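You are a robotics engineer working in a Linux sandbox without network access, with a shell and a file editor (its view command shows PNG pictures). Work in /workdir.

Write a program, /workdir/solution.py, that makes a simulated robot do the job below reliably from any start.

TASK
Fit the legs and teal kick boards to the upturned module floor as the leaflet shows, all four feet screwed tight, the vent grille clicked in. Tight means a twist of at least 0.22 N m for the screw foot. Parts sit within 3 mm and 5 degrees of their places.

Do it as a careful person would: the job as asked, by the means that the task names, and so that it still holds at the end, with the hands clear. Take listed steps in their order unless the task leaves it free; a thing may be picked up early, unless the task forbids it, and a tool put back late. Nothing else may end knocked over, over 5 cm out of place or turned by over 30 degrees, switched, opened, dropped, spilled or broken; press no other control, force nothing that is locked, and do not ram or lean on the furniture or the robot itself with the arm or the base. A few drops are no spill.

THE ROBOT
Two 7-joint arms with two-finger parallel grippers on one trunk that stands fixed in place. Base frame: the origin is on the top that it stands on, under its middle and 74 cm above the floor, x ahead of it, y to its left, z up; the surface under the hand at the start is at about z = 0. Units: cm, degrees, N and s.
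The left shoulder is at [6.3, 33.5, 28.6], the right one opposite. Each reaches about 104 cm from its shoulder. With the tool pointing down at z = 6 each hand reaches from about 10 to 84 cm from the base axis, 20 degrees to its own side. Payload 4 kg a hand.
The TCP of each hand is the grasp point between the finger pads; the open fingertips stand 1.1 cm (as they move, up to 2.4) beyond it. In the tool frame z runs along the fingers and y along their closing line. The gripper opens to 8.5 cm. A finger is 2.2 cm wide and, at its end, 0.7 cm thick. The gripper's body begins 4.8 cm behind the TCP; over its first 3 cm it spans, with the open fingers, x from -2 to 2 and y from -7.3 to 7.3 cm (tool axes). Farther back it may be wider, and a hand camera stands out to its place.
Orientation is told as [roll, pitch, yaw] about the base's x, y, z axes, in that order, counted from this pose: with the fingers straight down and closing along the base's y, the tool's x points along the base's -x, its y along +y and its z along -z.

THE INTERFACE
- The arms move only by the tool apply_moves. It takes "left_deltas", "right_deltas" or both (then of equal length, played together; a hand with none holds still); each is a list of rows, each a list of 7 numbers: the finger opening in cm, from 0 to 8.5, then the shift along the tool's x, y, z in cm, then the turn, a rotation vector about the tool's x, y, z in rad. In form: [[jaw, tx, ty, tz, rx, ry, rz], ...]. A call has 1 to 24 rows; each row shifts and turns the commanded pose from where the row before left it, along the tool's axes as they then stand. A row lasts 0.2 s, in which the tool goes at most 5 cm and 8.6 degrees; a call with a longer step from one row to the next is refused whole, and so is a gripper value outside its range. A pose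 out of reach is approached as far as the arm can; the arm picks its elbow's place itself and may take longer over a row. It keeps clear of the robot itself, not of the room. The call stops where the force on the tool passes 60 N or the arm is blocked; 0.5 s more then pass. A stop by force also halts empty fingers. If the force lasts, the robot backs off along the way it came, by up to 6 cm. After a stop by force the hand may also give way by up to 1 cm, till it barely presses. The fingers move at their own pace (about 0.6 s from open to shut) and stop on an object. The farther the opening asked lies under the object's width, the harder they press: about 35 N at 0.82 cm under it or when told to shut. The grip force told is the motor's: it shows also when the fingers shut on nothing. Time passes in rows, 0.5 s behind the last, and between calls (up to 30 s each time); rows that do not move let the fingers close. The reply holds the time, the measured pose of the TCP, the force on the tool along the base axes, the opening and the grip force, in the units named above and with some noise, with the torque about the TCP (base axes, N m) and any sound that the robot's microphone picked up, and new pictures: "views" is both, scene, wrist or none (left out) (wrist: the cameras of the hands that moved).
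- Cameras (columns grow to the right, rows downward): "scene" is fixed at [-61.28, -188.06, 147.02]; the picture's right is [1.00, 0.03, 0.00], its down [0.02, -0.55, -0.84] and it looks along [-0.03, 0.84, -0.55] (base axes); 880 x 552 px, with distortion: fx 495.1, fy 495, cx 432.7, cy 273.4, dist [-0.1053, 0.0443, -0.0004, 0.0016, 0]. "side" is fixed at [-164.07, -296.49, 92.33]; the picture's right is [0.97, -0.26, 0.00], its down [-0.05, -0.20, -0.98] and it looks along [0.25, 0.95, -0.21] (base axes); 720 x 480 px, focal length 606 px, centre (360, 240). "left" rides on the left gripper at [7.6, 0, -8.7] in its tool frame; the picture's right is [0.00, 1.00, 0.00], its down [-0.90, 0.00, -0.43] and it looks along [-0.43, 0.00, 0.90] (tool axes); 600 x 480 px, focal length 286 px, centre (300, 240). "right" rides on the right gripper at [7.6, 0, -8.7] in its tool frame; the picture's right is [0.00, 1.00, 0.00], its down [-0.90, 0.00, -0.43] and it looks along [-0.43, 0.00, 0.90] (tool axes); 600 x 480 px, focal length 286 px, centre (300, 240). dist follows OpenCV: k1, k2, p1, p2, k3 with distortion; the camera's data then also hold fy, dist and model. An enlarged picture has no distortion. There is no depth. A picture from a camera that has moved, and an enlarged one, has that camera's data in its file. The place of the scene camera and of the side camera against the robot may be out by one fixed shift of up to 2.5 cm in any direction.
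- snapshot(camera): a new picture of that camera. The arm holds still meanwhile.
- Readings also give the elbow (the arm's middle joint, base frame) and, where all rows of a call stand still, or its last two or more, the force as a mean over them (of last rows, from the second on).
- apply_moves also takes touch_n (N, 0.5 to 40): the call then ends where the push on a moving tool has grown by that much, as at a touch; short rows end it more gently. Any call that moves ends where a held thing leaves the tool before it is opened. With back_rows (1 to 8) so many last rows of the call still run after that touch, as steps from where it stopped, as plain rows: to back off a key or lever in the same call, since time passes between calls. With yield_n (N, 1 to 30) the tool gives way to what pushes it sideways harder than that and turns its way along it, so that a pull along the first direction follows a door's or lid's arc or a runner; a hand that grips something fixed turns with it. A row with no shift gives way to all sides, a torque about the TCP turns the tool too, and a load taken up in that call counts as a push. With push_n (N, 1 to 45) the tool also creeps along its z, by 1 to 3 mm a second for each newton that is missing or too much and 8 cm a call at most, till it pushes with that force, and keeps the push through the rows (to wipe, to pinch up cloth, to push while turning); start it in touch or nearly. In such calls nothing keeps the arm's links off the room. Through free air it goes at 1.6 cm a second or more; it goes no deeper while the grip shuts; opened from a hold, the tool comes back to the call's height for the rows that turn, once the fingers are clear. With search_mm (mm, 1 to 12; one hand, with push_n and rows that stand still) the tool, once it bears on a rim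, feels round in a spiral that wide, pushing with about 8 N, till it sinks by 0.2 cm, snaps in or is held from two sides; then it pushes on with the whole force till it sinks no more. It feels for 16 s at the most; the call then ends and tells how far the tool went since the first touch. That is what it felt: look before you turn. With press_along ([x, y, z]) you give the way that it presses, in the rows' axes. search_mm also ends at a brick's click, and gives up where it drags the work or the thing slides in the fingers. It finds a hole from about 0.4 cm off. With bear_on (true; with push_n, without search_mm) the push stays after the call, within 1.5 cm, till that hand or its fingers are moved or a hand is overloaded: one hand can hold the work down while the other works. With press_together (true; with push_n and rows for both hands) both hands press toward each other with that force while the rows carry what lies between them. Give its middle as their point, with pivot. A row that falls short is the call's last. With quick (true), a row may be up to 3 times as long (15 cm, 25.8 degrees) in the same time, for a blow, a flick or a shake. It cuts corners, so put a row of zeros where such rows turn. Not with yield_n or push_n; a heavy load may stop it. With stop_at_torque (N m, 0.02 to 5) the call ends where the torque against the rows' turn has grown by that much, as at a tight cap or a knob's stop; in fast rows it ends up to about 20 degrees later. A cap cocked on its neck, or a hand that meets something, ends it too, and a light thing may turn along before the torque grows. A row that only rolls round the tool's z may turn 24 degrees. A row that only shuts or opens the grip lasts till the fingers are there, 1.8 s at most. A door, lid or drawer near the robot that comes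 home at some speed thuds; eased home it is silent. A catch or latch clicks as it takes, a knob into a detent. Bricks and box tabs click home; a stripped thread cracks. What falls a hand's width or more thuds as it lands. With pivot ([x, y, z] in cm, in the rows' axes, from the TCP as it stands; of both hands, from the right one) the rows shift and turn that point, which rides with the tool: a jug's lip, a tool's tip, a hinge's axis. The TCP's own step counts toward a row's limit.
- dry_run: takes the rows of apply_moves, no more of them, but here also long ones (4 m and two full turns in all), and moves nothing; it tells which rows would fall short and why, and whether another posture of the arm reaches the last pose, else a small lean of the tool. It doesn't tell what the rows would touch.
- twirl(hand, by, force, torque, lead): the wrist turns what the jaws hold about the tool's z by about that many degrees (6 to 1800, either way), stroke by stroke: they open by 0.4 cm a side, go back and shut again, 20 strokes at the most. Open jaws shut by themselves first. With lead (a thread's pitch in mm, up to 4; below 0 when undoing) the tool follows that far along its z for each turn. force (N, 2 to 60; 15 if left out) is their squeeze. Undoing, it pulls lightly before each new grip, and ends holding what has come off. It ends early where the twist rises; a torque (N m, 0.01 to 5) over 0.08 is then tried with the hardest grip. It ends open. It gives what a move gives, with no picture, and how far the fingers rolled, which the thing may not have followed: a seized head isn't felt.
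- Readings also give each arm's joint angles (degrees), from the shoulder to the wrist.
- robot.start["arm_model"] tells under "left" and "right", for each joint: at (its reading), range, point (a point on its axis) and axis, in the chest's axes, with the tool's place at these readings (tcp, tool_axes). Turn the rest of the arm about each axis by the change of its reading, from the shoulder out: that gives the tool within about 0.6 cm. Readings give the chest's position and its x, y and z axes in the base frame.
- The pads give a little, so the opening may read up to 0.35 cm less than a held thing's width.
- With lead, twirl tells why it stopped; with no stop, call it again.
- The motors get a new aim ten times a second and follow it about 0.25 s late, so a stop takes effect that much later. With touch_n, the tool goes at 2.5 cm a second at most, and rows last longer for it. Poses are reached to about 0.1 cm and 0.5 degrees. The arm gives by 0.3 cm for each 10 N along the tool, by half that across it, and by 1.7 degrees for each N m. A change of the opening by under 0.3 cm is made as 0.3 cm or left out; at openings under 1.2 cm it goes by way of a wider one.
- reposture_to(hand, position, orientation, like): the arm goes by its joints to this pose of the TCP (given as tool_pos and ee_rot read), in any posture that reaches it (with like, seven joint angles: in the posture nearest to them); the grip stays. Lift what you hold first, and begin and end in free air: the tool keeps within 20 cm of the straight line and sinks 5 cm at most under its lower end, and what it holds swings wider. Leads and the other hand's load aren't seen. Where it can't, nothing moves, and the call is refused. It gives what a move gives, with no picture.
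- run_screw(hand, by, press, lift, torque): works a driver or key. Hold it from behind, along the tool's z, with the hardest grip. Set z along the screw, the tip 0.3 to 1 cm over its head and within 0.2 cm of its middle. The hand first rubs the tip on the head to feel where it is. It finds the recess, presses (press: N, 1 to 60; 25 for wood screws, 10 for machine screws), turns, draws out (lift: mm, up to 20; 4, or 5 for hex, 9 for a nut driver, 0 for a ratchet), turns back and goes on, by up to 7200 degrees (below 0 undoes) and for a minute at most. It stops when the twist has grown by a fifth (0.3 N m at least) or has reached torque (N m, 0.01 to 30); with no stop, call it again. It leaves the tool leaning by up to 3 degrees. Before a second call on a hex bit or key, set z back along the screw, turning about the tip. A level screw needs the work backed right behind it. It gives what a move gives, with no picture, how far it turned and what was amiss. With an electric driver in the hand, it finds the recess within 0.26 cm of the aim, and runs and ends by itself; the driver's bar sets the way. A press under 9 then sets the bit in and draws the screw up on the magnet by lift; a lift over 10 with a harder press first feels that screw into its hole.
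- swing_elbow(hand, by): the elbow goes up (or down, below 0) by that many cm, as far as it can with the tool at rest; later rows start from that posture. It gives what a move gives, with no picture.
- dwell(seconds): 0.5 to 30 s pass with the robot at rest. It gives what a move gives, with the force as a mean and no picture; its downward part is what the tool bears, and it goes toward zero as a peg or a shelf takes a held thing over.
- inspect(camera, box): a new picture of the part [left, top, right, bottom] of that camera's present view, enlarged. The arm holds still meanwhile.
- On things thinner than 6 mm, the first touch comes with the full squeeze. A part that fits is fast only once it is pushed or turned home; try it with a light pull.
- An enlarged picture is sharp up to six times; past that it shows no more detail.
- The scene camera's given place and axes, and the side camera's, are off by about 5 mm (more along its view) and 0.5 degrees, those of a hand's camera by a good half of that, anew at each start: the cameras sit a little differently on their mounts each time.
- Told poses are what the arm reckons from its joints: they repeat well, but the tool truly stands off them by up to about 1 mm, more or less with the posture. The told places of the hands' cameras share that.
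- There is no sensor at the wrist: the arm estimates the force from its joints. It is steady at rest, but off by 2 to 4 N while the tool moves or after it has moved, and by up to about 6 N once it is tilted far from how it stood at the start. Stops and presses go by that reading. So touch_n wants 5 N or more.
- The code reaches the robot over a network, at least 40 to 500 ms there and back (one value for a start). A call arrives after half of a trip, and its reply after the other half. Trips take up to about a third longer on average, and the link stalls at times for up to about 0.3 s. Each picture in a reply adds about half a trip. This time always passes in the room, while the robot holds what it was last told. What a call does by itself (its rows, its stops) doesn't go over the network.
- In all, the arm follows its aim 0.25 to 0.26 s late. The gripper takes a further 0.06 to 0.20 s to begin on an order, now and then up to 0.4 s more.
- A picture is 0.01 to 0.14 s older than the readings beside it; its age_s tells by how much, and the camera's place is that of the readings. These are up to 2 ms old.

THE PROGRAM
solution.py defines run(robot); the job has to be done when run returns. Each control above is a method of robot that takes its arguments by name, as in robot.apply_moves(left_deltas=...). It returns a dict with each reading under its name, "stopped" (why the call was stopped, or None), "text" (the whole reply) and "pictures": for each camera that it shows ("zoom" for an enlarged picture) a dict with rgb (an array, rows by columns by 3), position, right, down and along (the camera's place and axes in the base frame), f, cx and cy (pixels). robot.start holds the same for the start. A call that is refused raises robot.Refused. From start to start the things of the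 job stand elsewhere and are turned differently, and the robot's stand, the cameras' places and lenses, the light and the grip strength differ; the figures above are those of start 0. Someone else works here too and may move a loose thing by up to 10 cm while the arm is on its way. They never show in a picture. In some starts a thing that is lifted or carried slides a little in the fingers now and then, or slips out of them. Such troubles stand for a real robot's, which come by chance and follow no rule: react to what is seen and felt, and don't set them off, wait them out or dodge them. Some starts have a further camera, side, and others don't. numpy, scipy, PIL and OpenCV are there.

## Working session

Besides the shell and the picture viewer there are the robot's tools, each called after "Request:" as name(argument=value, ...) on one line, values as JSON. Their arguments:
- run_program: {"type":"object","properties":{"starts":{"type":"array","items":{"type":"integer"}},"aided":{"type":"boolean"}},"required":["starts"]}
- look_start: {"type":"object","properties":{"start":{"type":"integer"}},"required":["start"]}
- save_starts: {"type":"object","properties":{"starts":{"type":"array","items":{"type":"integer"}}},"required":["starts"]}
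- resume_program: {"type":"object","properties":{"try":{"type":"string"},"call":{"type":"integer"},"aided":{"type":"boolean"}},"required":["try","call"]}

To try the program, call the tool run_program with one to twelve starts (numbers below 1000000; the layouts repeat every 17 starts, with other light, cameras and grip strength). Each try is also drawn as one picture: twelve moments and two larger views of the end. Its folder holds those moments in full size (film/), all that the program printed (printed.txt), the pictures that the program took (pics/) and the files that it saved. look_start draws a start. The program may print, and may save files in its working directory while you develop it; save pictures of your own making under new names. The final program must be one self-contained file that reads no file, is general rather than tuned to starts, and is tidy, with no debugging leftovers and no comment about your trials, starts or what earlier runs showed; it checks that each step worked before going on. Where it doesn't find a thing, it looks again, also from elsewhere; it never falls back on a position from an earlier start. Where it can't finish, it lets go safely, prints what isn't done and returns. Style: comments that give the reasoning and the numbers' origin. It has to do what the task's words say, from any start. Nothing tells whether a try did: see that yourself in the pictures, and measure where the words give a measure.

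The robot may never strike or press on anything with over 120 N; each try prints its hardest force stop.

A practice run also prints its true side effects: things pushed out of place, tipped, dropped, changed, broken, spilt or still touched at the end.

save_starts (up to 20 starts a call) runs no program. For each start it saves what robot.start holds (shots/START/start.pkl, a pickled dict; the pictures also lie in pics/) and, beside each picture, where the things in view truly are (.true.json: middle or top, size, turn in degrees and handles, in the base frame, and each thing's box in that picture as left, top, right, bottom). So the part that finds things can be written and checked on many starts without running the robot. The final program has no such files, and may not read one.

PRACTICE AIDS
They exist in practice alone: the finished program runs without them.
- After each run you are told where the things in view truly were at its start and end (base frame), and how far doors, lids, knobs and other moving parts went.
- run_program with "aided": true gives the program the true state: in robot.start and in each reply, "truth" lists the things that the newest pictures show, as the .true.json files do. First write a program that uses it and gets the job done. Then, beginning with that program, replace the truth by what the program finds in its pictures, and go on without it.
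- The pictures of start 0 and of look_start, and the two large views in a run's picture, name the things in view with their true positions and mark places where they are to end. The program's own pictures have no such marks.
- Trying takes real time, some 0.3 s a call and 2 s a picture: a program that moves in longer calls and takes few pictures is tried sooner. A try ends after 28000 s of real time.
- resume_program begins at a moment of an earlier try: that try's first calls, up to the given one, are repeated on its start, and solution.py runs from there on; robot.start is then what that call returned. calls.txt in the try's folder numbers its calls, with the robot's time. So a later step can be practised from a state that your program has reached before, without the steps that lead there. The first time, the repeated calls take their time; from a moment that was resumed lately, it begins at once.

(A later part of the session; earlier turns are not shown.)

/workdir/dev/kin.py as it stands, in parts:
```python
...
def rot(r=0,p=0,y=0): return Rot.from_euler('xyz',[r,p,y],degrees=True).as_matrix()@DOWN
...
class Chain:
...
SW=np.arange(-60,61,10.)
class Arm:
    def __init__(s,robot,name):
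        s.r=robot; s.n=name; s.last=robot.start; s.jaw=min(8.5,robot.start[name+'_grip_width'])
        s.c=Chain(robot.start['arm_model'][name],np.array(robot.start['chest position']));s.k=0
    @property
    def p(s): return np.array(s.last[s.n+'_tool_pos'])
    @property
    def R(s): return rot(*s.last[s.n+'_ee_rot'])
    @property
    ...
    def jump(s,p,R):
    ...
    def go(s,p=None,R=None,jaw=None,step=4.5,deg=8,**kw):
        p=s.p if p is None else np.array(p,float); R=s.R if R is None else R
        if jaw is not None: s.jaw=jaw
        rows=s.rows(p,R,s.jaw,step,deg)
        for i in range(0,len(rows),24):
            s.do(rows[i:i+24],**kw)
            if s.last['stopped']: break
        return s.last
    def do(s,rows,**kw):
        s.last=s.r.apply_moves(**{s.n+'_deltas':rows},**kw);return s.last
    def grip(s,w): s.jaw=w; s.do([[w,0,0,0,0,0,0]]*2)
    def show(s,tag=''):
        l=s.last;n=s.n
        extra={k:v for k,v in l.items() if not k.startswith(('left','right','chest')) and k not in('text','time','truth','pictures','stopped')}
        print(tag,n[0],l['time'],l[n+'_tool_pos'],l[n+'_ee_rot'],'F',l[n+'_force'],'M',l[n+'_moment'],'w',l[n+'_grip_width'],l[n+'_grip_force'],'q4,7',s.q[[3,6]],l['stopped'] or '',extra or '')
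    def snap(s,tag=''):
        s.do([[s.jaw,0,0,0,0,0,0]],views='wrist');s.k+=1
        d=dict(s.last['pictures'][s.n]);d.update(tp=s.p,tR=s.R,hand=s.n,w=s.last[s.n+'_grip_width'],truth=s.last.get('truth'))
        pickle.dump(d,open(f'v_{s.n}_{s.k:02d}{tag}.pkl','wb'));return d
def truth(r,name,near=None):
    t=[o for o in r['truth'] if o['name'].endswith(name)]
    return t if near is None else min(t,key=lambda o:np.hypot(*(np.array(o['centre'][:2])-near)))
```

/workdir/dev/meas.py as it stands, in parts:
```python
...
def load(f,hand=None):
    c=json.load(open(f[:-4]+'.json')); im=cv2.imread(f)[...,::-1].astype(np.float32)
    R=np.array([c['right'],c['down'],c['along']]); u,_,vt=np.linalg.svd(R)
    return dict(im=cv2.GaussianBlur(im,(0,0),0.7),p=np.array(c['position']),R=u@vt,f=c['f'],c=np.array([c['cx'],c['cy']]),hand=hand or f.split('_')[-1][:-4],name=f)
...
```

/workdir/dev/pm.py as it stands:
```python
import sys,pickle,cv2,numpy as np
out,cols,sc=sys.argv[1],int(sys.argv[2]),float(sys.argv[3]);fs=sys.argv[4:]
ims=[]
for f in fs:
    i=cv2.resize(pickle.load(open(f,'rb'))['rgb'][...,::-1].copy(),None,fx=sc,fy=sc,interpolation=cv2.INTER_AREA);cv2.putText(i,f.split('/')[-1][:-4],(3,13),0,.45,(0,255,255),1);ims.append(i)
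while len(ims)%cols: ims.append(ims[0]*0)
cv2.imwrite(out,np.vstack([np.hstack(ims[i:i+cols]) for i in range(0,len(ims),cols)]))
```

View /workdir/pics/m1.png

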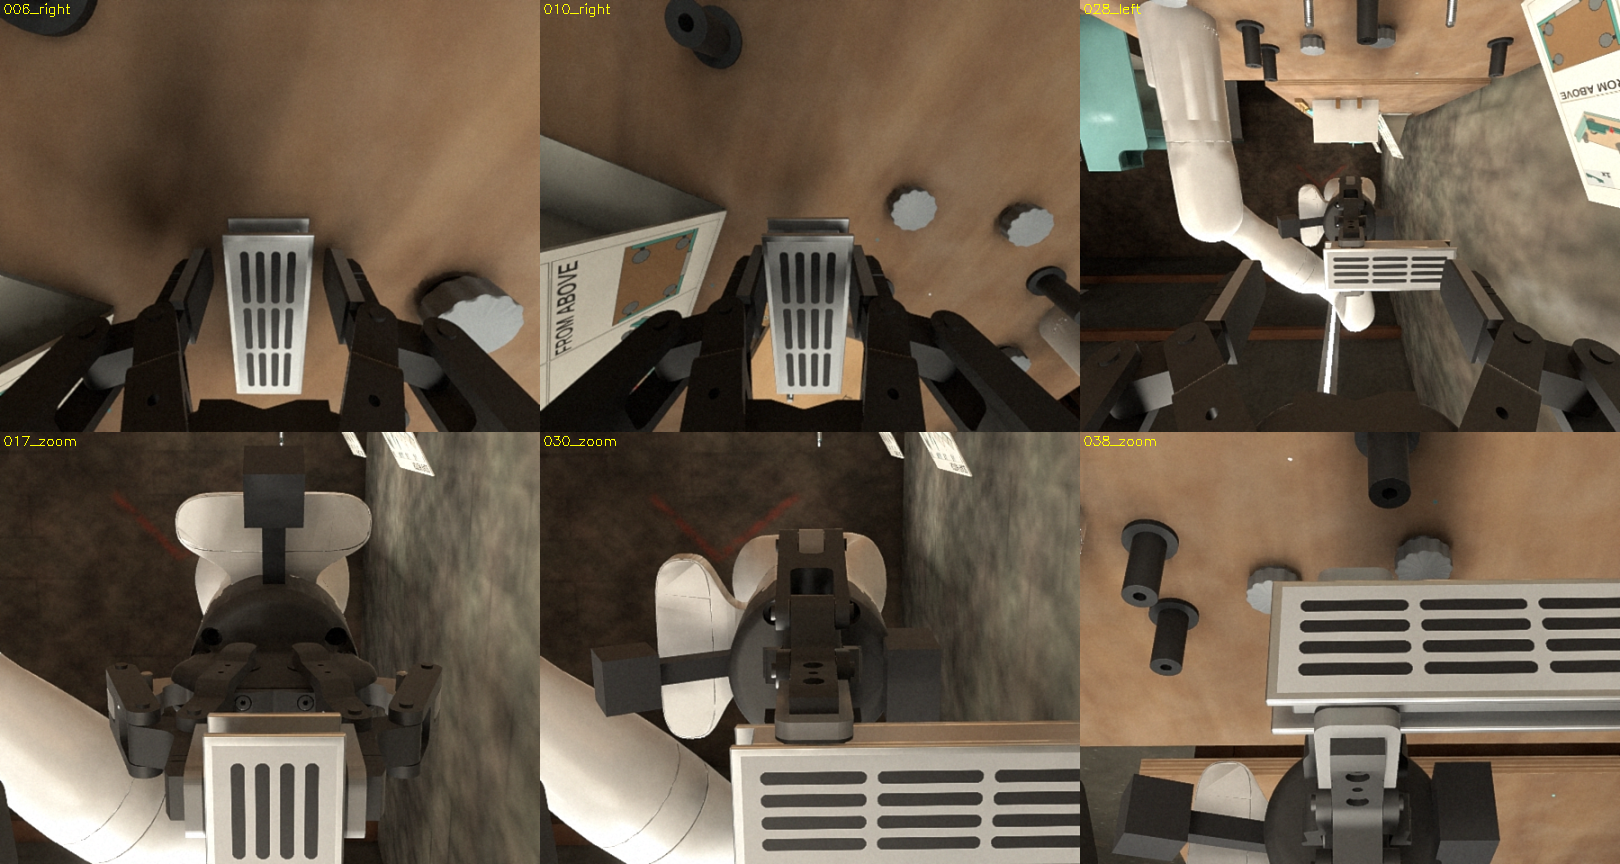

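```bash
cd /workdir; cat dev/kin.py > solution.py; cat >> solution.py <<'E'
def settle(A,p,R):
    for i in range(3):
        A.go(p,R)
        if np.linalg.norm(A.p-p)<.035: break
def run(robot):
    L=Arm(robot,'left');A=Arm(robot,'right')
    L.jump([34,34,30],rot(0,0,90))
    F=np.array([32.5,-5,0])
    studs=[F+[a,b,0] for a in(5.8,-5.8) for b in(9.5,-9.5)]
    for i,(xy,yaw) in enumerate([((32.2,-26.2),120),((57.4,-43.3),120),((14.7,-45.3),0),((14.7,-36),90)]):
        R=rot(0,0,yaw);p=np.array([*xy,5.0]);R2=rot(0,0,150)
        if i>1:
            R=rot(0,25*0,0);out=np.array([xy[0]-6,xy[1]+33,0]);h=np.degrees(np.arctan2(out[1],out[0]));lean=20 if i==2 else 33
            R=rot(0,0,h+180)@Rot.from_euler('y',-lean,degrees=True).as_matrix();R2=rot(0,0,180)@Rot.from_euler('y',-lean,degrees=True).as_matrix();p[2]=4.7
            print(R[:,2])
        A.jump(p+[0,0,14],R);A.go(p+[0,0,4],R,jaw=5);settle(A,p,R);A.snap('pre');A.grip(0);A.show('grip')
        A.go(p+[0,0,14],R);s=studs[i]+[0,0,p[2]+1.7]
        A.jump(s+[0,0,12],R2);A.snap('hover');settle(A,s+[0,0,7.2],R2);A.show('over');print(truth(A.last,'leg',s[:2]))
        A.go(s+[0,0,5.5],R2,touch_n=6,step=.3);A.show('in')
        if A.last['stopped']:
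            A.do([[0]*7]*2,push_n=8,search_mm=3,press_along=(R2.T@[0,0,-1]).tolist());A.show('search')
        A.go(A.p+[0,0,-7],touch_n=8);A.show('seat');A.grip(4.5);A.go(A.p+[0,0,12]);A.snap('after');print(truth(A.last,'leg',s[:2]))
    A.jump([36,-35,25],rot(0,0,120))
    A=L
    for src,yaw,dst,yaw2,z in [((34.5,15.5),180,(0,-13.4),180,5.6),((34.5,24.5),180,(0,13.4),0,5.6),((35.5,33.5),180,(-9.3,0),90,3.3)]:
        R=rot(0,0,yaw);p=np.array([*src,z+.5]);R2=rot(0,0,yaw2)
        A.jump(p+[0,0,14],R);A.go(p+[0,0,6],R,jaw=3.5);A.snap('look');settle(A,p,R);A.snap('pre');A.grip(0);A.show('grip')
        A.go(p+[0,0,14],R);s=F+[*dst,z+1.7];A.show('up')
        A.jump(s+[0,0,13],R2);A.snap('hover');settle(A,s+[0,0,6],R2);A.snap('over');A.show('over');print(truth(A.last,'board',s[:2]))
        A.go(s+[0,0,-1],R2,touch_n=6,step=.4);A.show('in')
        if A.last['stopped'] and A.p[2]>s[2]+1:
            A.do([[0]*7]*2,push_n=8,search_mm=3);A.show('search')
            A.go(A.p+[0,0,-7],touch_n=8);A.show('seat')
        A.grip(3);A.go(A.p+[0,0,14]);A.snap('after');print(truth(A.last,'board',s[:2]))
    L.jump([34,34,30],rot(0,0,90))
    A=Arm(robot,'right');A.last=L.last
    R=rot(0,0,150);p=np.array([35.3,-37.6,2.9])
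    A.jump(p+[0,0,14],R);A.go(p+[0,0,4],R,jaw=6);settle(A,p,R);A.snap('pre');A.grip(0);A.show('grip')
    A.go(p+[0,0,14],R);s=studs[1]+[0,0,2.9+8.5]
    A.jump(s+[0,0,6],R);A.snap('hover');settle(A,s+[0,0,.6],R);A.show('over');print(truth(A.last,'foot',s[:2]))
    A.go(s+[0,0,-1.5],R,touch_n=6,step=.2);A.show('in');print(truth(A.last,'foot',s[:2]))
E
```

```text
(no output)
```

Request:
run_program(starts=[0], aided=true)

```text
start 0: the program ran to its end; ended at 279 s after 143 calls; force stops 0; side effects: plinth foot1 is still touched; picture: runs/010_start0/film.png
truly, at the start (base frame, cm): plinth leg middle [14.7, -36.0, 2.8], turned 165.0 degrees; plinth leg middle [14.7, -45.3, 2.8], turned -38.0 degrees; plinth leg middle [57.4, -43.3, 2.8], turned -99.0 degrees; plinth leg middle [32.2, -26.2, 2.8], turned -107.0 degrees; short kick board middle [34.5, 18.0, 3.4], turned 0.0 degrees; short kick board middle [34.5, 27.0, 3.4], turned 0.0 degrees; long kick board middle [35.5, 35.8, 3.4], turned 0.0 degrees; screw foot middle [35.3, -37.6, 1.1], turned 139.0 degrees; screw foot middle [23.7, -40.9, 1.1], turned -39.0 degrees; screw foot middle [47.3, -10.5, 1.1], turned -102.0 degrees; vent grille middle [44.4, -33.1, 0.9], turned 115.0 degrees; plinth leaflet middle [61.9, -8.2, 13.3], turned -90.0 degrees; module floor middle [32.5, -5.0, 4.3], turned -90.0 degrees
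truly, at the end (base frame, cm): plinth leg middle [26.7, -14.6, 4.6], turned -176.0 degrees; plinth leg middle [26.7, 4.4, 4.6], turned 18.0 degrees; plinth leg middle [38.3, -14.5, 4.6], turned -67.0 degrees; plinth leg middle [38.4, 4.5, 4.6], turned -78.0 degrees; short kick board middle [32.5, -15.9, 4.7], turned 0.0 degrees; short kick board middle [32.6, 5.8, 4.7], turned 180.0 degrees; long kick board middle [25.5, -5.1, 4.7], turned -90.0 degrees; screw foot middle [9.7, -23.7, 1.1], turned -124.0 degrees; screw foot middle [38.3, -14.5, 9.2], turned 138.0 degrees; screw foot middle [23.7, -40.9, 1.1], turned -39.0 degrees; screw foot middle [47.3, -10.5, 1.1], turned -102.0 degrees; vent grille middle [44.4, -33.1, 0.9], turned 115.0 degrees; module floor middle [32.5, -5.0, 4.3], turned -90.0 degrees; plinth leaflet middle [61.9, -8.2, 13.3], turned -90.0 degrees
 tool changed by as much as was asked; the commanded pose now lies on the row's line, as far along as the tool got"}
{'name': 'short kick board', 'centre': [32.6, 5.8, 4.7], 'size': [17.0, 6.2, 5.8], 'yaw': 180.0, 'tilt': 0, 'foot_top_z': [1.8, 7.6]}
jump dev 2.7 sink 0.0 dq 2.9 None
grip l 231.4 [35.54, 33.46, 3.83] [0.0, -0.2, -180.0] F [-0.5, 0.2, 0.5] M [-0.19, -0.04, -0.01] w 1.22 34.6 q4,7 [134.1   1. ]  
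up l 233.1 [35.37, 33.49, 17.71] [-0.1, -0.1, -180.0] F [1.0, 0.5, -1.3] M [-0.36, 0.31, -0.11] w 1.22 35.5 q4,7 [124.2   1. ]  
jump dev 6.7 sink -0.0 dq 2.1 None
over l 243.4 [23.26, -5.06, 10.97] [0.0, -0.2, 90.3] F [-0.2, 0.2, -0.4] M [-0.17, 0.09, -0.07] w 1.22 34.9 q4,7 [108.   22.5]  
{'name': 'long kick board', 'centre': [25.5, -5.1, 9.9], 'size': [28.0, 5.8, 5.8], 'yaw': -90.0, 'tilt': 0, 'foot_top_z': [7.0, 12.8]}
in l 247.6 [23.27, -5.05, 5.77] [0.1, 0.0, 89.8] F [0.1, 0.8, 0.1] M [-0.24, 0.07, 0.02] w 1.22 34.7 q4,7 [110.8  22.4] stopped in row 15 (left hand): the force on the tool changed by as much as was asked; the commanded pose now lies on the row's line, as far along as the tool got {'stopped in row 15 (left hand)': "the force on the tool changed by as much as was asked; the commanded pose now lies on the row's line, as far along as the tool got"}
{'name': 'long kick board', 'centre': [25.5, -5.1, 4.7], 'size': [28.0, 5.8, 5.8], 'yaw': -90.0, 'tilt': 0, 'foot_top_z': [1.8, 7.6]}
jump dev 7.2 sink 0.0 dq 10.9 None
jump dev 0.3 sink -0.0 dq 2.6 None
grip r 267.0 [35.3, -37.58, 2.89] [-0.1, 0.1, 149.7] F [-0.8, -0.4, 0.4] M [0.14, -0.18, 0.17] w 4.22 34.7 q4,7 [134.6 -20.9]  
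jump dev 2.2 sink 0.0 dq 1.8 None
over r 276.7 [38.31, -14.47, 12.03] [0.2, 0.2, 150.2] F [-0.7, -0.8, 0.3] M [0.1, -0.36, 0.06] w 4.22 35.2 q4,7 [116.  -60.8]  
{'name': 'screw foot', 'centre': [38.3, -14.5, 10.2], 'size': [4.3, 4.3, 2.1], 'yaw': 139.0, 'tilt': 0, 'foot_top_z': [9.1, 11.2]}
in r 279.2 [38.3, -14.5, 11.04] [0.2, -0.1, 149.7] F [0.2, 0.4, 0.9] M [-0.11, -0.16, 0.0] w 4.22 34.5 q4,7 [116.5 -60.7] stopped in row 8 (right hand): the force on the tool changed by as much as was asked; the commanded pose now lies on the row's line, as far along as the tool got {'stopped in row 8 (right hand)': "the force on the tool changed by as much as was asked; the commanded pose now lies on the row's line, as far along as the tool got"}
{'name': 'screw foot', 'centre': [38.3, -14.5, 9.2], 'size': [4.3, 4.3, 2.1], 'yaw': 138.0, 'tilt': 0, 'foot_top_z': [8.1, 10.3]}
```

```bash
cd /workdir; cat $(ls -d runs/* | tail -1)/printed.txt | head -40 | cut -c1-330
```

```text
jump dev 6.5 sink 0.0 dq 5.9 None
jump dev 2.7 sink -0.0 dq 2.3 None
grip r 15.3 [32.2, -26.2, 5.01] [-0.2, 0.1, 120.4] F [-1.8, 0.2, 0.0] M [-0.06, -0.26, 0.07] w 2.58 34.4 q4,7 [138.4 -71.7]  
jump dev 4.1 sink -0.0 dq 0.7 None
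over r 24.8 [38.3, 4.46, 13.95] [-0.1, -0.4, 150.1] F [-0.6, 0.0, -0.5] M [0.04, -0.21, 0.15] w 2.58 34.9 q4,7 [ 91.  -78.8]  
{'name': 'plinth leg', 'centre': [38.3, 4.5, 11.7], 'size': [4.2, 4.2, 5.6], 'yaw': -78.0, 'tilt': 1, 'foot_top_z': [8.9, 14.6]}
in r 26.9 [38.36, 4.51, 12.16] [-0.2, 0.0, 150.1] F [0.4, -0.3, 0.3] M [0.01, 0.01, 0.11] w 2.58 34.3 q4,7 [ 92.3 -79.2]  
seat r 30.5 [38.36, 4.46, 6.83] [-0.2, 0.0, 150.1] F [-2.1, -0.3, 1.2] M [-0.03, -0.32, 0.12] w 2.58 35.1 q4,7 [ 95.1 -79. ] stopped in row 2 (right hand): the force on the tool changed by as much as was asked; the commanded pose now lies on the row's line, as far along as the tool got {'stopped in row 2 (right hand)': "the forc
{'name': 'plinth leg', 'centre': [38.4, 4.5, 4.6], 'size': [4.2, 4.2, 5.6], 'yaw': -78.0, 'tilt': 0, 'foot_top_z': [1.8, 7.4]}
jump dev 7.0 sink -0.0 dq 1.0 None
grip r 47.0 [57.46, -43.34, 5.01] [0.4, 0.2, 119.7] F [-0.2, -1.1, -0.3] M [0.21, -0.03, 0.01] w 2.55 34.8 q4,7 [ 88.8 -47.8]  
jump dev 4.1 sink 0.0 dq 0.5 None
over r 55.6 [38.28, -14.52, 13.9] [0.4, 0.1, 149.6] F [-0.1, -1.2, -1.1] M [0.09, -0.11, 0.01] w 2.55 34.1 q4,7 [114.5 -60.6]  
{'name': 'plinth leg', 'centre': [38.2, -14.5, 11.7], 'size': [4.2, 4.2, 5.6], 'yaw': -69.0, 'tilt': 0, 'foot_top_z': [8.9, 14.5]}
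in r 57.7 [38.33, -14.5, 12.29] [0.1, 0.2, 150.0] F [-0.8, -0.8, -0.5] M [0.06, -0.26, 0.08] w 2.55 34.9 q4,7 [115.9 -60.1]  
seat r 61.2 [38.31, -14.47, 6.79] [-0.2, 0.0, 150.5] F [0.1, -1.4, 0.6] M [-0.04, 0.05, 0.05] w 2.55 34.5 q4,7 [119.3 -59.2] stopped in row 2 (right hand): the force on the tool changed by as much as was asked; the commanded pose now lies on the row's line, as far along as the tool got {'stopped in row 2 (right hand)': "the forc
{'name': 'plinth leg', 'centre': [38.3, -14.4, 4.6], 'size': [4.2, 4.2, 5.6], 'yaw': -68.0, 'tilt': 0, 'foot_top_z': [1.8, 7.4]}
[-0.2   0.28 -0.94]
jump dev 9.4 sink 0.3 dq 4.6 None
grip r 78.8 [14.65, -45.28, 4.81] [0.1, -20.0, 124.8] F [-0.3, 0.7, 0.0] M [-0.14, 0.03, 0.12] w 2.47 34.9 q4,7 [141.8   1.4]  
jump dev 16.5 sink 0.0 dq 0.9 None
over r 91.2 [26.67, 4.46, 13.64] [0.1, -20.3, -179.7] F [-0.4, -0.1, -1.0] M [-0.06, -0.05, 0.07] w 2.47 34.5 q4,7 [ 93.5 -41.3]  
{'name': 'plinth leg', 'centre': [26.7, 4.5, 11.6], 'size': [4.2, 4.2, 5.6], 'yaw': 18.0, 'tilt': 0, 'foot_top_z': [8.8, 14.4]}
in r 93.3 [26.67, 4.51, 11.94] [0.1, -19.8, 179.8] F [-0.6, 0.1, -0.5] M [-0.01, -0.06, 0.01] w 2.47 34.6 q4,7 [ 94.9 -41.1]  
seat r 96.9 [26.67, 4.56, 6.59] [0.1, -19.8, 179.8] F [-0.9, -0.4, 1.3] M [0.0, -0.18, 0.02] w 2.47 34.7 q4,7 [ 97.1 -38.3] stopped in row 2 (right hand): the force on the tool changed by as much as was asked; the commanded pose now lies on the row's line, as far along as the tool got {'stopped in row 2 (right hand)': "the force
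{'name': 'plinth leg', 'centre': [26.8, 4.6, 4.6], 'size': [4.2, 4.2, 5.6], 'yaw': 18.0, 'tilt': 0, 'foot_top_z': [1.8, 7.4]}
[-0.51  0.18 -0.84]
jump dev 10.8 sink 0.3 dq 2.3 None
grip r 113.7 [14.73, -35.95, 4.68] [-0.2, -33.1, 161.1] F [0.1, -2.1, 1.3] M [0.27, 0.03, -0.1] w 2.55 34.8 q4,7 [141.7   1.2]  
jump dev 4.2 sink 0.0 dq 0.9 None
over r 123.5 [26.8, -14.51, 13.67] [-0.3, -32.6, 179.7] F [0.7, 0.7, -0.6] M [-0.09, 0.03, 0.15] w 2.55 34.6 q4,7 [109.9 -17.4]  
{'name': 'plinth leg', 'centre': [26.8, -14.5, 11.8], 'size': [4.2, 4.2, 5.6], 'yaw': -176.0, 'tilt': 0, 'foot_top_z': [9.0, 14.6]}
in r 125.6 [26.65, -14.47, 11.85] [0.3, -33.1, 179.9] F [0.1, -0.6, -0.4] M [0.11, 0.11, 0.1] w 2.55 34.8 q4,7 [110.2 -17.1]  
seat r 129.1 [26.62, -14.5, 6.5] [0.3, -33.1, 179.9] F [0.7, 0.2, 0.5] M [0.12, 0.03, 0.1] w 2.55 34.8 q4,7 [111.9 -15. ] stopped in row 2 (right hand): the force on the tool changed by as much as was asked; the commanded pose now lies on the row's line, as far along as the tool got {'stopped in row 2 (right hand)': "the force o
{'name': 'plinth leg', 'centre': [26.7, -14.5, 4.6], 'size': [4.2, 4.2, 5.6], 'yaw': -176.0, 'tilt': 0, 'foot_top_z': [1.8, 7.4]}
jump dev 2.1 sink -0.0 dq 3.3 None
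jump dev 1.9 sink -0.0 dq 0.4 None
grip l 154.3 [34.58, 15.48, 6.11] [-0.3, 0.0, -179.9] F [0.8, 0.3, 0.2] M [-0.19, 0.21, -0.22] w 1.22 35.0 q4,7 [126.2 -31.4]  
up l 156.0 [34.42, 15.53, 20.13] [-0.2, 0.0, -179.9] F [0.5, 1.3, -1.1] M [-0.24, 0.0, -0.03] w 1.22 35.0 q4,7 [115.5 -31.7]  
jump dev 4.4 sink 0.0 dq 0.1 None
```

```bash
cd /workdir; python3 - <<'E'
s=open('dev/kin.py').read()
s=s.replace("not k.startswith(('left','right','chest'))","not k.startswith(('left','right','chest','stopped'))").replace("l['stopped'] or ''","(l['stopped'] or '')[:70]")
s=s.replace("s.jaw=min(8.5,robot.start[name+'_grip_width'])","s.jaw=min(8.5,robot.start[name+'_grip_width']) if robot.start[name+'_grip_force']<5 else 0")
s=s.replace("Chain(robot.start['arm_model'][name],","Chain(robot.start.get('arm_model',MODEL)[name],")
import pickle
s=s.replace("class Arm:","MODEL=%r\nclass Arm:"%pickle.load(open('shots/0/start.pkl','rb'))['arm_model'])
open('dev/kin.py','w').write(s)
E
cat dev/kin.py > solution.py; cat >> solution.py <<'E'
def run(robot):
    print(robot.start.keys())
    A=Arm(robot,'right');s=[38.3,-14.5]
    A.do([[0]*7]*3,push_n=5);A.show('push');print(truth(A.last,'foot',s))
    for i in range(3):
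        A.last=robot.twirl(hand='right',by=720,force=15,torque=.35,lead=1.25);A.show('twirl');print(A.last['text'][-600:]);A.jaw=A.last['right_grip_width'];A.snap();print(truth(A.last,'foot',s))
E
cd runs/010_start0; python3 ../../dev/pm.py ../../pics/m1.png 3 .9 v_right_05hover.pkl v_left_0{3,4,8}*.pkl v_left_14*.pkl v_right_02hover.pkl; ls *.pkl | tr '\n' ' '
```

```text
v_left_01look.pkl v_left_02pre.pkl v_left_03hover.pkl v_left_04over.pkl v_left_05after.pkl v_left_06look.pkl v_left_07pre.pkl v_left_08hover.pkl v_left_09over.pkl v_left_10after.pkl v_left_11look.pkl v_left_12pre.pkl v_left_13hover.pkl v_left_14over.pkl v_left_15after.pkl v_right_01pre.pkl v_right_02hover.pkl v_right_03after.pkl v_right_04pre.pkl v_right_05hover.pkl v_right_06after.pkl v_right_07pre.pkl v_right_08hover.pkl v_right_09after.pkl v_right_10pre.pkl v_right_11hover.pkl v_right_12after.pkl 
```

Request:
resume_program(try="010_start0", call=143, aided=true)

```text
start 0: the program ran to its end; ended at 470 s after 7 calls; force stops 0; side effects: none; picture: runs/011_start0/film.png
truly, at the start (base frame, cm): plinth leg middle [14.7, -36.0, 2.8], turned 165.0 degrees; plinth leg middle [14.7, -45.3, 2.8], turned -38.0 degrees; plinth leg middle [57.4, -43.3, 2.8], turned -99.0 degrees; plinth leg middle [32.2, -26.2, 2.8], turned -107.0 degrees; short kick board middle [34.5, 18.0, 3.4], turned 0.0 degrees; short kick board middle [34.5, 27.0, 3.4], turned 0.0 degrees; long kick board middle [35.5, 35.8, 3.4], turned 0.0 degrees; screw foot middle [35.3, -37.6, 1.1], turned 139.0 degrees; screw foot middle [23.7, -40.9, 1.1], turned -39.0 degrees; screw foot middle [47.3, -10.5, 1.1], turned -102.0 degrees; vent grille middle [44.4, -33.1, 0.9], turned 115.0 degrees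; plinth leaflet middle [61.9, -8.2, 13.3], turned -90.0 degrees; module floor middle [32.5, -5.0, 4.3], turned -90.0 degrees
truly, at the end (base frame, cm): plinth leg middle [26.6, -14.6, 4.6], turned -176.0 degrees; plinth leg middle [26.8, 4.4, 4.6], turned 18.0 degrees; plinth leg middle [38.2, -14.6, 4.6], turned -68.0 degrees; plinth leg middle [38.4, 4.4, 4.6], turned -78.0 degrees; short kick board middle [32.4, -15.9, 4.7], turned 0.0 degrees; short kick board middle [32.6, 5.8, 4.7], turned 180.0 degrees; long kick board middle [25.5, -5.1, 4.7], turned -90.0 degrees; screw foot middle [38.3, -14.5, 8.4], turned 127.0 degrees; screw foot middle [23.7, -40.9, 1.1], turned -39.0 degrees; screw foot middle [47.3, -10.5, 1.1], turned -102.0 degrees; vent grille middle [44.4, -33.1, 0.9], turned 115.0 degrees; module floor middle [32.5, -5.0, 4.3], turned -90.0 degrees; plinth leaflet middle [61.9, -8.2, 13.3], turned -90.0 degrees
 3.0
left_grip_force: 0.1
left_joint angles: [8.7, -2.9, 10.3, 110.8, 0.7, 72.1, 91.2]
left_elbow: [4.08, 33.8, 70.61]
right_tool_pos: [38.33, -14.48, 10.68]
right_ee_rot: [0.3, -0.2, 149.3]
right_force: [-0.5, -0.7, 0.3]
right_mean force: [-0.6, -0.73, 0.34]
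right_moment: [0.11, -0.21, 0.04]
right_grip_width: 6.27
right_grip_force: 0.0
right_joint angles: [41.2, 25.9, 15.6, 117.1, -10.8, 38.7, -49.3]
right_elbow: [20.3, -21.21, 66.4]
chest position: [0.02, 0.01, 28.59]
chest axes: [[1.0, 0.0, 0.0], [0.0, 1.0, 0.0], [0.0, 0.0, 1.0]]
fingers rolled: 720.0
strokes: 6
{'name': 'screw foot', 'centre': [38.3, -14.5, 8.9], 'size': [4.3, 4.3, 2.1], 'yaw': 136.0, 'tilt': 0, 'foot_top_z': [7.9, 10.0]}
twirl r 404.5 [38.34, -14.46, 10.5] [0.5, -0.3, 149.4] F [-1.2, -0.1, 0.2] M [0.05, -0.24, -0.04] w 6.19 0.2 q4,7 [116.9 -49.4]  {'fingers rolled': 720.0, 'strokes': 6}
0.06, 0.09]
left_grip_width: 3.0
left_grip_force: 0.0
left_joint angles: [8.7, -2.9, 10.3, 110.8, 0.7, 72.1, 91.2]
left_elbow: [4.08, 33.8, 70.61]
right_tool_pos: [38.34, -14.46, 10.5]
right_ee_rot: [0.5, -0.3, 149.4]
right_force: [-1.2, -0.1, 0.2]
right_mean force: [-1.25, -0.1, 0.05]
right_moment: [0.05, -0.24, -0.04]
right_grip_width: 6.19
right_grip_force: 0.2
right_joint angles: [41.0, 26.2, 15.3, 116.9, -10.7, 38.8, -49.4]
right_elbow: [20.49, -21.09, 66.2]
chest position: [0.02, 0.01, 28.59]
chest axes: [[1.0, 0.0, 0.0], [0.0, 1.0, 0.0], [0.0, 0.0, 1.0]]
fingers rolled: 720.0
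strokes: 6
{'name': 'screw foot', 'centre': [38.3, -14.5, 8.7], 'size': [4.3, 4.3, 2.1], 'yaw': 133.0, 'tilt': 0, 'foot_top_z': [7.6, 9.7]}
twirl r 468.4 [38.33, -14.61, 10.28] [0.6, -0.3, 149.3] F [-0.1, -0.9, 0.0] M [0.13, -0.04, 0.15] w 6.08 0.1 q4,7 [117.1 -48.8]  {'fingers rolled': 720.0, 'strokes': 6}
.07, 0.08]
left_grip_width: 3.0
left_grip_force: 0.2
left_joint angles: [8.7, -2.9, 10.3, 110.8, 0.7, 72.1, 91.2]
left_elbow: [4.08, 33.8, 70.61]
right_tool_pos: [38.33, -14.61, 10.28]
right_ee_rot: [0.6, -0.3, 149.3]
right_force: [-0.1, -0.9, 0.0]
right_mean force: [-0.39, -1.07, 0.14]
right_moment: [0.13, -0.04, 0.15]
right_grip_width: 6.08
right_grip_force: 0.1
right_joint angles: [41.4, 26.5, 16.0, 117.1, -11.3, 38.4, -48.8]
right_elbow: [20.6, -20.92, 66.21]
chest position: [0.02, 0.01, 28.59]
chest axes: [[1.0, 0.0, 0.0], [0.0, 1.0, 0.0], [0.0, 0.0, 1.0]]
fingers rolled: 720.0
strokes: 6
{'name': 'screw foot', 'centre': [38.3, -14.5, 8.4], 'size': [4.3, 4.3, 2.1], 'yaw': 127.0, 'tilt': 0, 'foot_top_z': [7.4, 9.5]}
```

View /workdir/pics/m1.png

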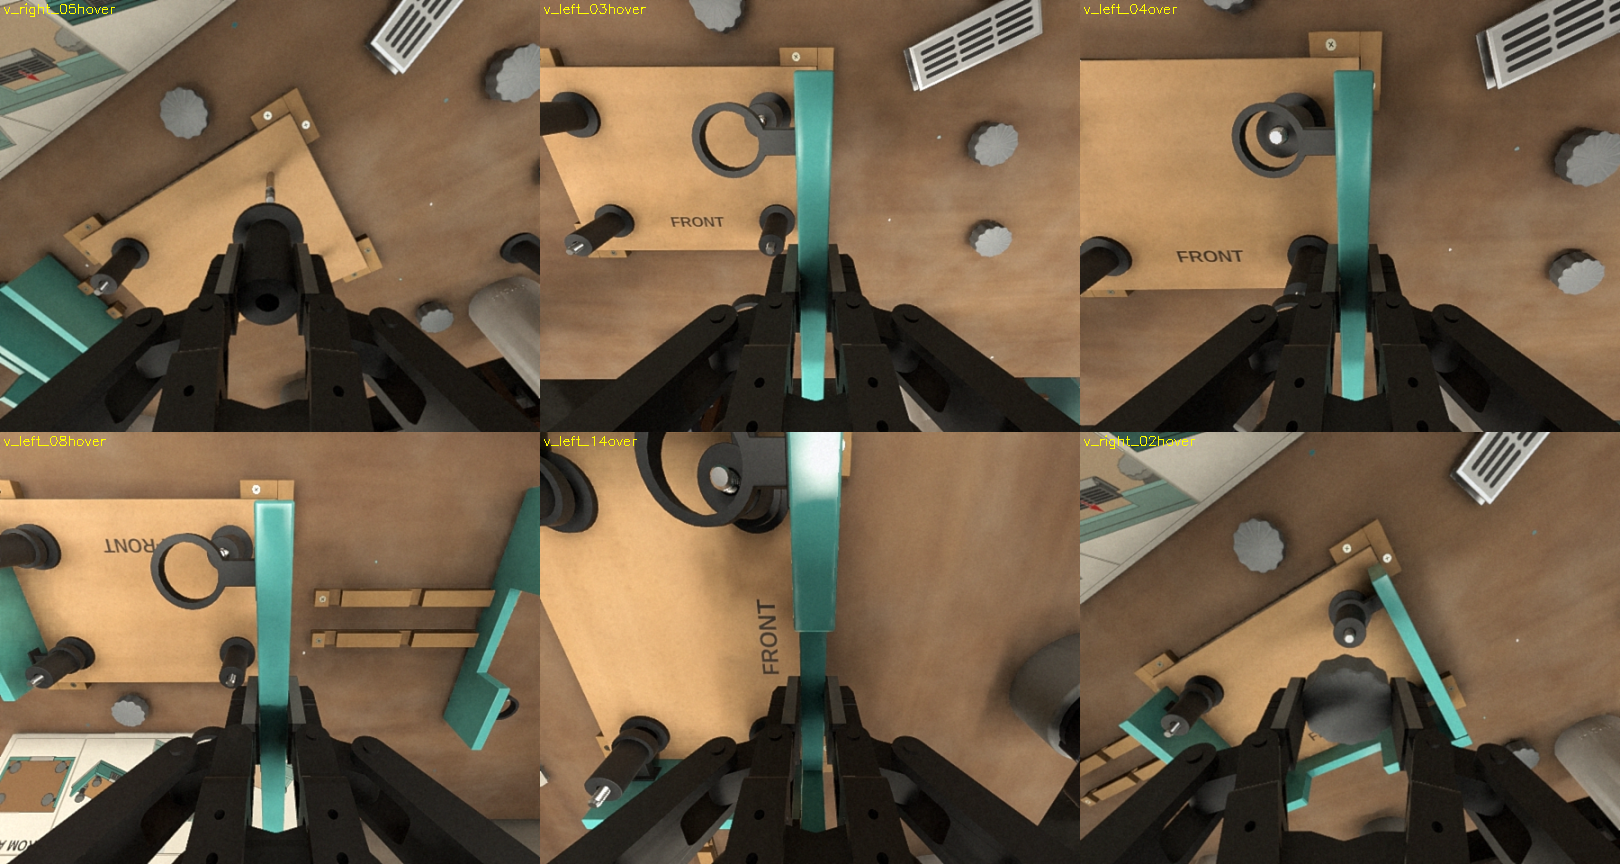

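```bash
cd /workdir; head -3 runs/011_start0/printed.txt | cut -c1-600; tail -3 runs/011_start0/calls.txt; cat dev/kin.py > solution.py; cat >> solution.py <<'E'
import time
def run(robot):
    A=Arm(robot,'right');s=[38.3,-14.5]
    for i in range(2):
        t=time.time()
        A.last=robot.twirl(hand='right',by=720,force=15,torque=.35,lead=1.25);A.show('twirl');print('real',time.time()-t);A.jaw=A.last['right_grip_width'];A.snap();print(truth(A.last,'foot',s))
    A.grip(0);A.show()
    for i in range(4):
        A.do([[0,0,0,0,0,0,.02]]+[[0]*7]*2);A.show();print(truth(A.last,'foot',s)['yaw'])
    A.grip(6);A.show()
E
```

```text
dict_keys(['stopped', 'text', 'time', 'left_tool_pos', 'left_ee_rot', 'left_force', 'left_moment', 'left_grip_width', 'left_grip_force', 'left_joint angles', 'left_elbow', 'right_tool_pos', 'right_ee_rot', 'right_force', 'right_moment', 'right_grip_width', 'right_grip_force', 'right_joint angles', 'right_elbow', "right joints allow a turn about the tool's z of", 'chest position', 'chest axes', 'stopped in row 8 (right hand)', 'truth', 'pictures', 'arm_model'])
push r 280.8 [38.34, -14.5, 11.03] [0.3, -0.2, 149.7] F [-0.3, 0.0, 5.3] M [-0.18, -0.06, 0.02] w 4.22 34.2 q4,7 [116.4 -60.7]  
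{'name': 'screw foot', 'centre': [38.3, -14.5, 9.2], 'size': [4.3, 4.3, 2.1], 'yaw': 138.0, 'tilt': 0, 'foot_top_z': [8.1, 10.2]}
148 405.6 s apply_moves
149 468.4 s twirl
150 469.6 s apply_moves
```

Request:
resume_program(try="011_start0", call=150, aided=true)

```text
start 0: the program ran to its end; ended at 507 s after 10 calls; force stops 0; side effects: none; picture: runs/012_start0/film.png
truly, at the start (base frame, cm): plinth leg middle [14.7, -36.0, 2.8], turned 165.0 degrees; plinth leg middle [14.7, -45.3, 2.8], turned -38.0 degrees; plinth leg middle [57.4, -43.3, 2.8], turned -99.0 degrees; plinth leg middle [32.2, -26.2, 2.8], turned -107.0 degrees; short kick board middle [34.5, 18.0, 3.4], turned 0.0 degrees; short kick board middle [34.5, 27.0, 3.4], turned 0.0 degrees; long kick board middle [35.5, 35.8, 3.4], turned 0.0 degrees; screw foot middle [35.3, -37.6, 1.1], turned 139.0 degrees; screw foot middle [23.7, -40.9, 1.1], turned -39.0 degrees; screw foot middle [47.3, -10.5, 1.1], turned -102.0 degrees; vent grille middle [44.4, -33.1, 0.9], turned 115.0 degrees; plinth leaflet middle [61.9, -8.2, 13.3], turned -90.0 degrees; module floor middle [32.5, -5.0, 4.3], turned -90.0 degrees
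truly, at the end (base frame, cm): plinth leg middle [26.7, -14.6, 4.6], turned -176.0 degrees; plinth leg middle [26.8, 4.4, 4.6], turned 18.0 degrees; plinth leg middle [38.3, -14.6, 4.6], turned -68.0 degrees; plinth leg middle [38.4, 4.4, 4.6], turned -78.0 degrees; short kick board middle [32.5, -16.0, 4.7], turned 0.0 degrees; short kick board middle [32.6, 5.7, 4.7], turned 180.0 degrees; long kick board middle [25.6, -5.1, 4.7], turned -90.0 degrees; screw foot middle [9.7, -23.7, 1.1], turned -124.0 degrees; screw foot middle [38.3, -14.6, 8.4], turned 113.0 degrees; screw foot middle [23.7, -40.9, 1.1], turned -39.0 degrees; screw foot middle [47.3, -10.5, 1.1], turned -102.0 degrees; vent grille middle [44.4, -33.1, 0.9], turned 115.0 degrees; module floor middle [32.5, -5.1, 4.3], turned -90.0 degrees; plinth leaflet middle [61.9, -8.2, 13.3], turned -90.0 degrees
twirl r 482.2 [38.35, -14.6, 10.27] [0.5, -0.3, 139.9] F [-1.4, -1.5, 0.4] M [0.18, -0.19, -0.01] w 6.0 0.0 q4,7 [117.3 -56. ] the twist at the wrist rose to the torque asked for {'fingers rolled': 1.0, 'strokes': 2}
real 13.029434442520142
{'name': 'screw foot', 'centre': [38.3, -14.6, 8.4], 'size': [4.3, 4.3, 2.1], 'yaw': 117.0, 'tilt': 0, 'foot_top_z': [7.4, 9.5]}
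twirl r 495.7 [38.37, -14.59, 10.25] [0.3, -0.4, 138.7] F [-1.3, -0.7, -0.1] M [0.07, -0.18, 0.23] w 6.0 0.0 q4,7 [117.4 -56.9] the twist at the wrist rose to the torque asked for {'fingers rolled': 1.0, 'strokes': 2}
real 12.306970119476318
{'name': 'screw foot', 'centre': [38.3, -14.6, 8.4], 'size': [4.3, 4.3, 2.1], 'yaw': 115.0, 'tilt': 0, 'foot_top_z': [7.4, 9.5]}
 r 499.2 [38.38, -14.59, 10.24] [0.2, -0.4, 138.4] F [-1.0, -2.8, 0.3] M [0.7, -0.39, -0.17] w 3.99 34.0 q4,7 [117.5 -57.1]  
 r 500.8 [38.36, -14.58, 10.23] [0.1, -0.4, 137.8] F [-0.4, -1.8, -0.9] M [0.62, -0.45, 0.25] w 3.95 34.8 q4,7 [117.6 -57.4]  
115.0
 r 502.3 [38.31, -14.58, 10.23] [0.1, -0.4, 136.7] F [-2.3, -2.0, 1.5] M [0.31, -0.6, 0.29] w 3.95 34.5 q4,7 [117.6 -58.4]  
114.0
 r 503.9 [38.28, -14.57, 10.21] [0.1, -0.4, 135.7] F [-0.7, 0.4, 1.1] M [-0.47, 0.34, 0.51] w 3.95 34.0 q4,7 [117.7 -59.1]  
114.0
 r 505.4 [38.28, -14.56, 10.21] [0.4, -0.5, 134.9] F [-3.7, -0.9, 2.4] M [0.25, -0.03, 0.57] w 3.99 35.0 q4,7 [117.5 -59.9]  
113.0
 r 507.0 [38.36, -14.58, 10.27] [0.3, -0.5, 133.8] F [-0.4, 0.5, 0.6] M [-0.24, -0.18, 0.16] w 6.0 0.1 q4,7 [117.4 -60.7]
```

```bash
cd /workdir; cat dev/kin.py > solution.py; cat >> solution.py <<'E'
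import time
def run(robot):
    A=Arm(robot,'right');s=[38.3,-14.5]
    for tq in (.25,.4,.6,.8,1.1,1.5,2.2):
        A.last=robot.twirl(hand='right',by=120,force=15,torque=tq,lead=1.25);A.show('twirl %g'%tq);A.jaw=A.last['right_grip_width'];A.snap();print(truth(A.last,'foot',s)['yaw'],truth(A.last,'floor')[0]['yaw'])
E
```

```text
(no output)
```

Request:
resume_program(try="011_start0", call=150, aided=true)

```text
start 0: the program ran to its end; ended at 592 s after 14 calls; force stops 0; side effects: none; picture: runs/013_start0/film.png
truly, at the start (base frame, cm): plinth leg middle [14.7, -36.0, 2.8], turned 165.0 degrees; plinth leg middle [14.7, -45.3, 2.8], turned -38.0 degrees; plinth leg middle [57.4, -43.3, 2.8], turned -99.0 degrees; plinth leg middle [32.2, -26.2, 2.8], turned -107.0 degrees; short kick board middle [34.5, 18.0, 3.4], turned 0.0 degrees; short kick board middle [34.5, 27.0, 3.4], turned 0.0 degrees; long kick board middle [35.5, 35.8, 3.4], turned 0.0 degrees; screw foot middle [35.3, -37.6, 1.1], turned 139.0 degrees; screw foot middle [23.7, -40.9, 1.1], turned -39.0 degrees; screw foot middle [47.3, -10.5, 1.1], turned -102.0 degrees; vent grille middle [44.4, -33.1, 0.9], turned 115.0 degrees; plinth leaflet middle [61.9, -8.2, 13.3], turned -90.0 degrees; module floor middle [32.5, -5.0, 4.3], turned -90.0 degrees
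truly, at the end (base frame, cm): plinth leg middle [26.6, -14.5, 4.6], turned -176.0 degrees; plinth leg middle [38.2, -14.6, 4.6], turned -68.0 degrees; plinth leg middle [38.4, 4.4, 4.6], turned -78.0 degrees; short kick board middle [32.4, -15.9, 4.7], turned 0.0 degrees; short kick board middle [32.6, 5.8, 4.7], turned 179.0 degrees; long kick board middle [25.5, -5.0, 4.7], turned -91.0 degrees; screw foot middle [38.3, -14.6, 8.4], turned 95.0 degrees; screw foot middle [23.7, -40.9, 1.1], turned -39.0 degrees; screw foot middle [47.3, -10.5, 1.1], turned -102.0 degrees; vent grille middle [44.4, -33.1, 0.9], turned 115.0 degrees; module floor middle [32.5, -5.0, 4.3], turned -90.0 degrees; plinth leaflet middle [61.9, -8.2, 13.3], turned -90.0 degrees
twirl 0.25 r 481.9 [38.34, -14.59, 10.28] [0.5, -0.3, 147.2] F [-1.5, -1.2, 0.5] M [0.15, -0.25, 0.1] w 6.0 0.0 q4,7 [117.2 -50.4] the twist at the wrist rose to the torque asked for {'fingers rolled': 1.0, 'strokes': 2}
124.0 -90.0
twirl 0.4 r 495.6 [38.38, -14.6, 10.25] [0.3, -0.3, 139.1] F [-1.7, -0.2, -0.2] M [-0.06, -0.22, 0.21] w 6.0 0.1 q4,7 [117.4 -56.7] the twist at the wrist rose to the torque asked for {'fingers rolled': 1.0, 'strokes': 2}
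116.0 -90.0
twirl 0.6 r 509.1 [38.37, -14.57, 10.23] [0.2, -0.4, 138.5] F [-0.5, -0.5, 0.0] M [0.08, -0.2, 0.05] w 6.0 0.1 q4,7 [117.6 -57.1] the twist at the wrist rose to the torque asked for {'fingers rolled': 1.0, 'strokes': 2}
115.0 -90.0
twirl 0.8 r 522.9 [38.31, -14.54, 10.24] [-0.1, -0.4, 127.9] F [-0.9, 0.3, 0.0] M [0.03, -0.22, 0.11] w 6.0 0.0 q4,7 [117.9 -65.4] the twist at the wrist rose to the torque asked for {'fingers rolled': 1.0, 'strokes': 2}
104.0 -90.0
twirl 1.1 r 541.1 [38.2, -14.56, 10.16] [0.2, 0.2, 0.7] F [-2.6, -0.4, 0.3] M [-0.05, -0.38, -0.05] w 6.0 0.1 q4,7 [ 118.8 -168.7]  {'fingers rolled': 120.0, 'strokes': 3}
96.0 -90.0
twirl 1.5 r 565.4 [38.24, -14.56, 10.26] [0.0, -0.2, 2.1] F [-0.9, -0.4, 0.3] M [-0.01, -0.2, 0.12] w 6.38 0.1 q4,7 [ 119.  -167.7]  {'fingers rolled': 120.0, 'strokes': 2}
95.0 -90.0
twirl 2.2 r 590.5 [38.31, -14.54, 10.31] [-0.1, -0.4, 3.6] F [-2.2, -0.3, 0.3] M [0.02, -0.35, 0.05] w 6.38 0.0 q4,7 [ 119.  -166.6]  {'fingers rolled': 120.0, 'strokes': 2}
95.0 -90.0
```

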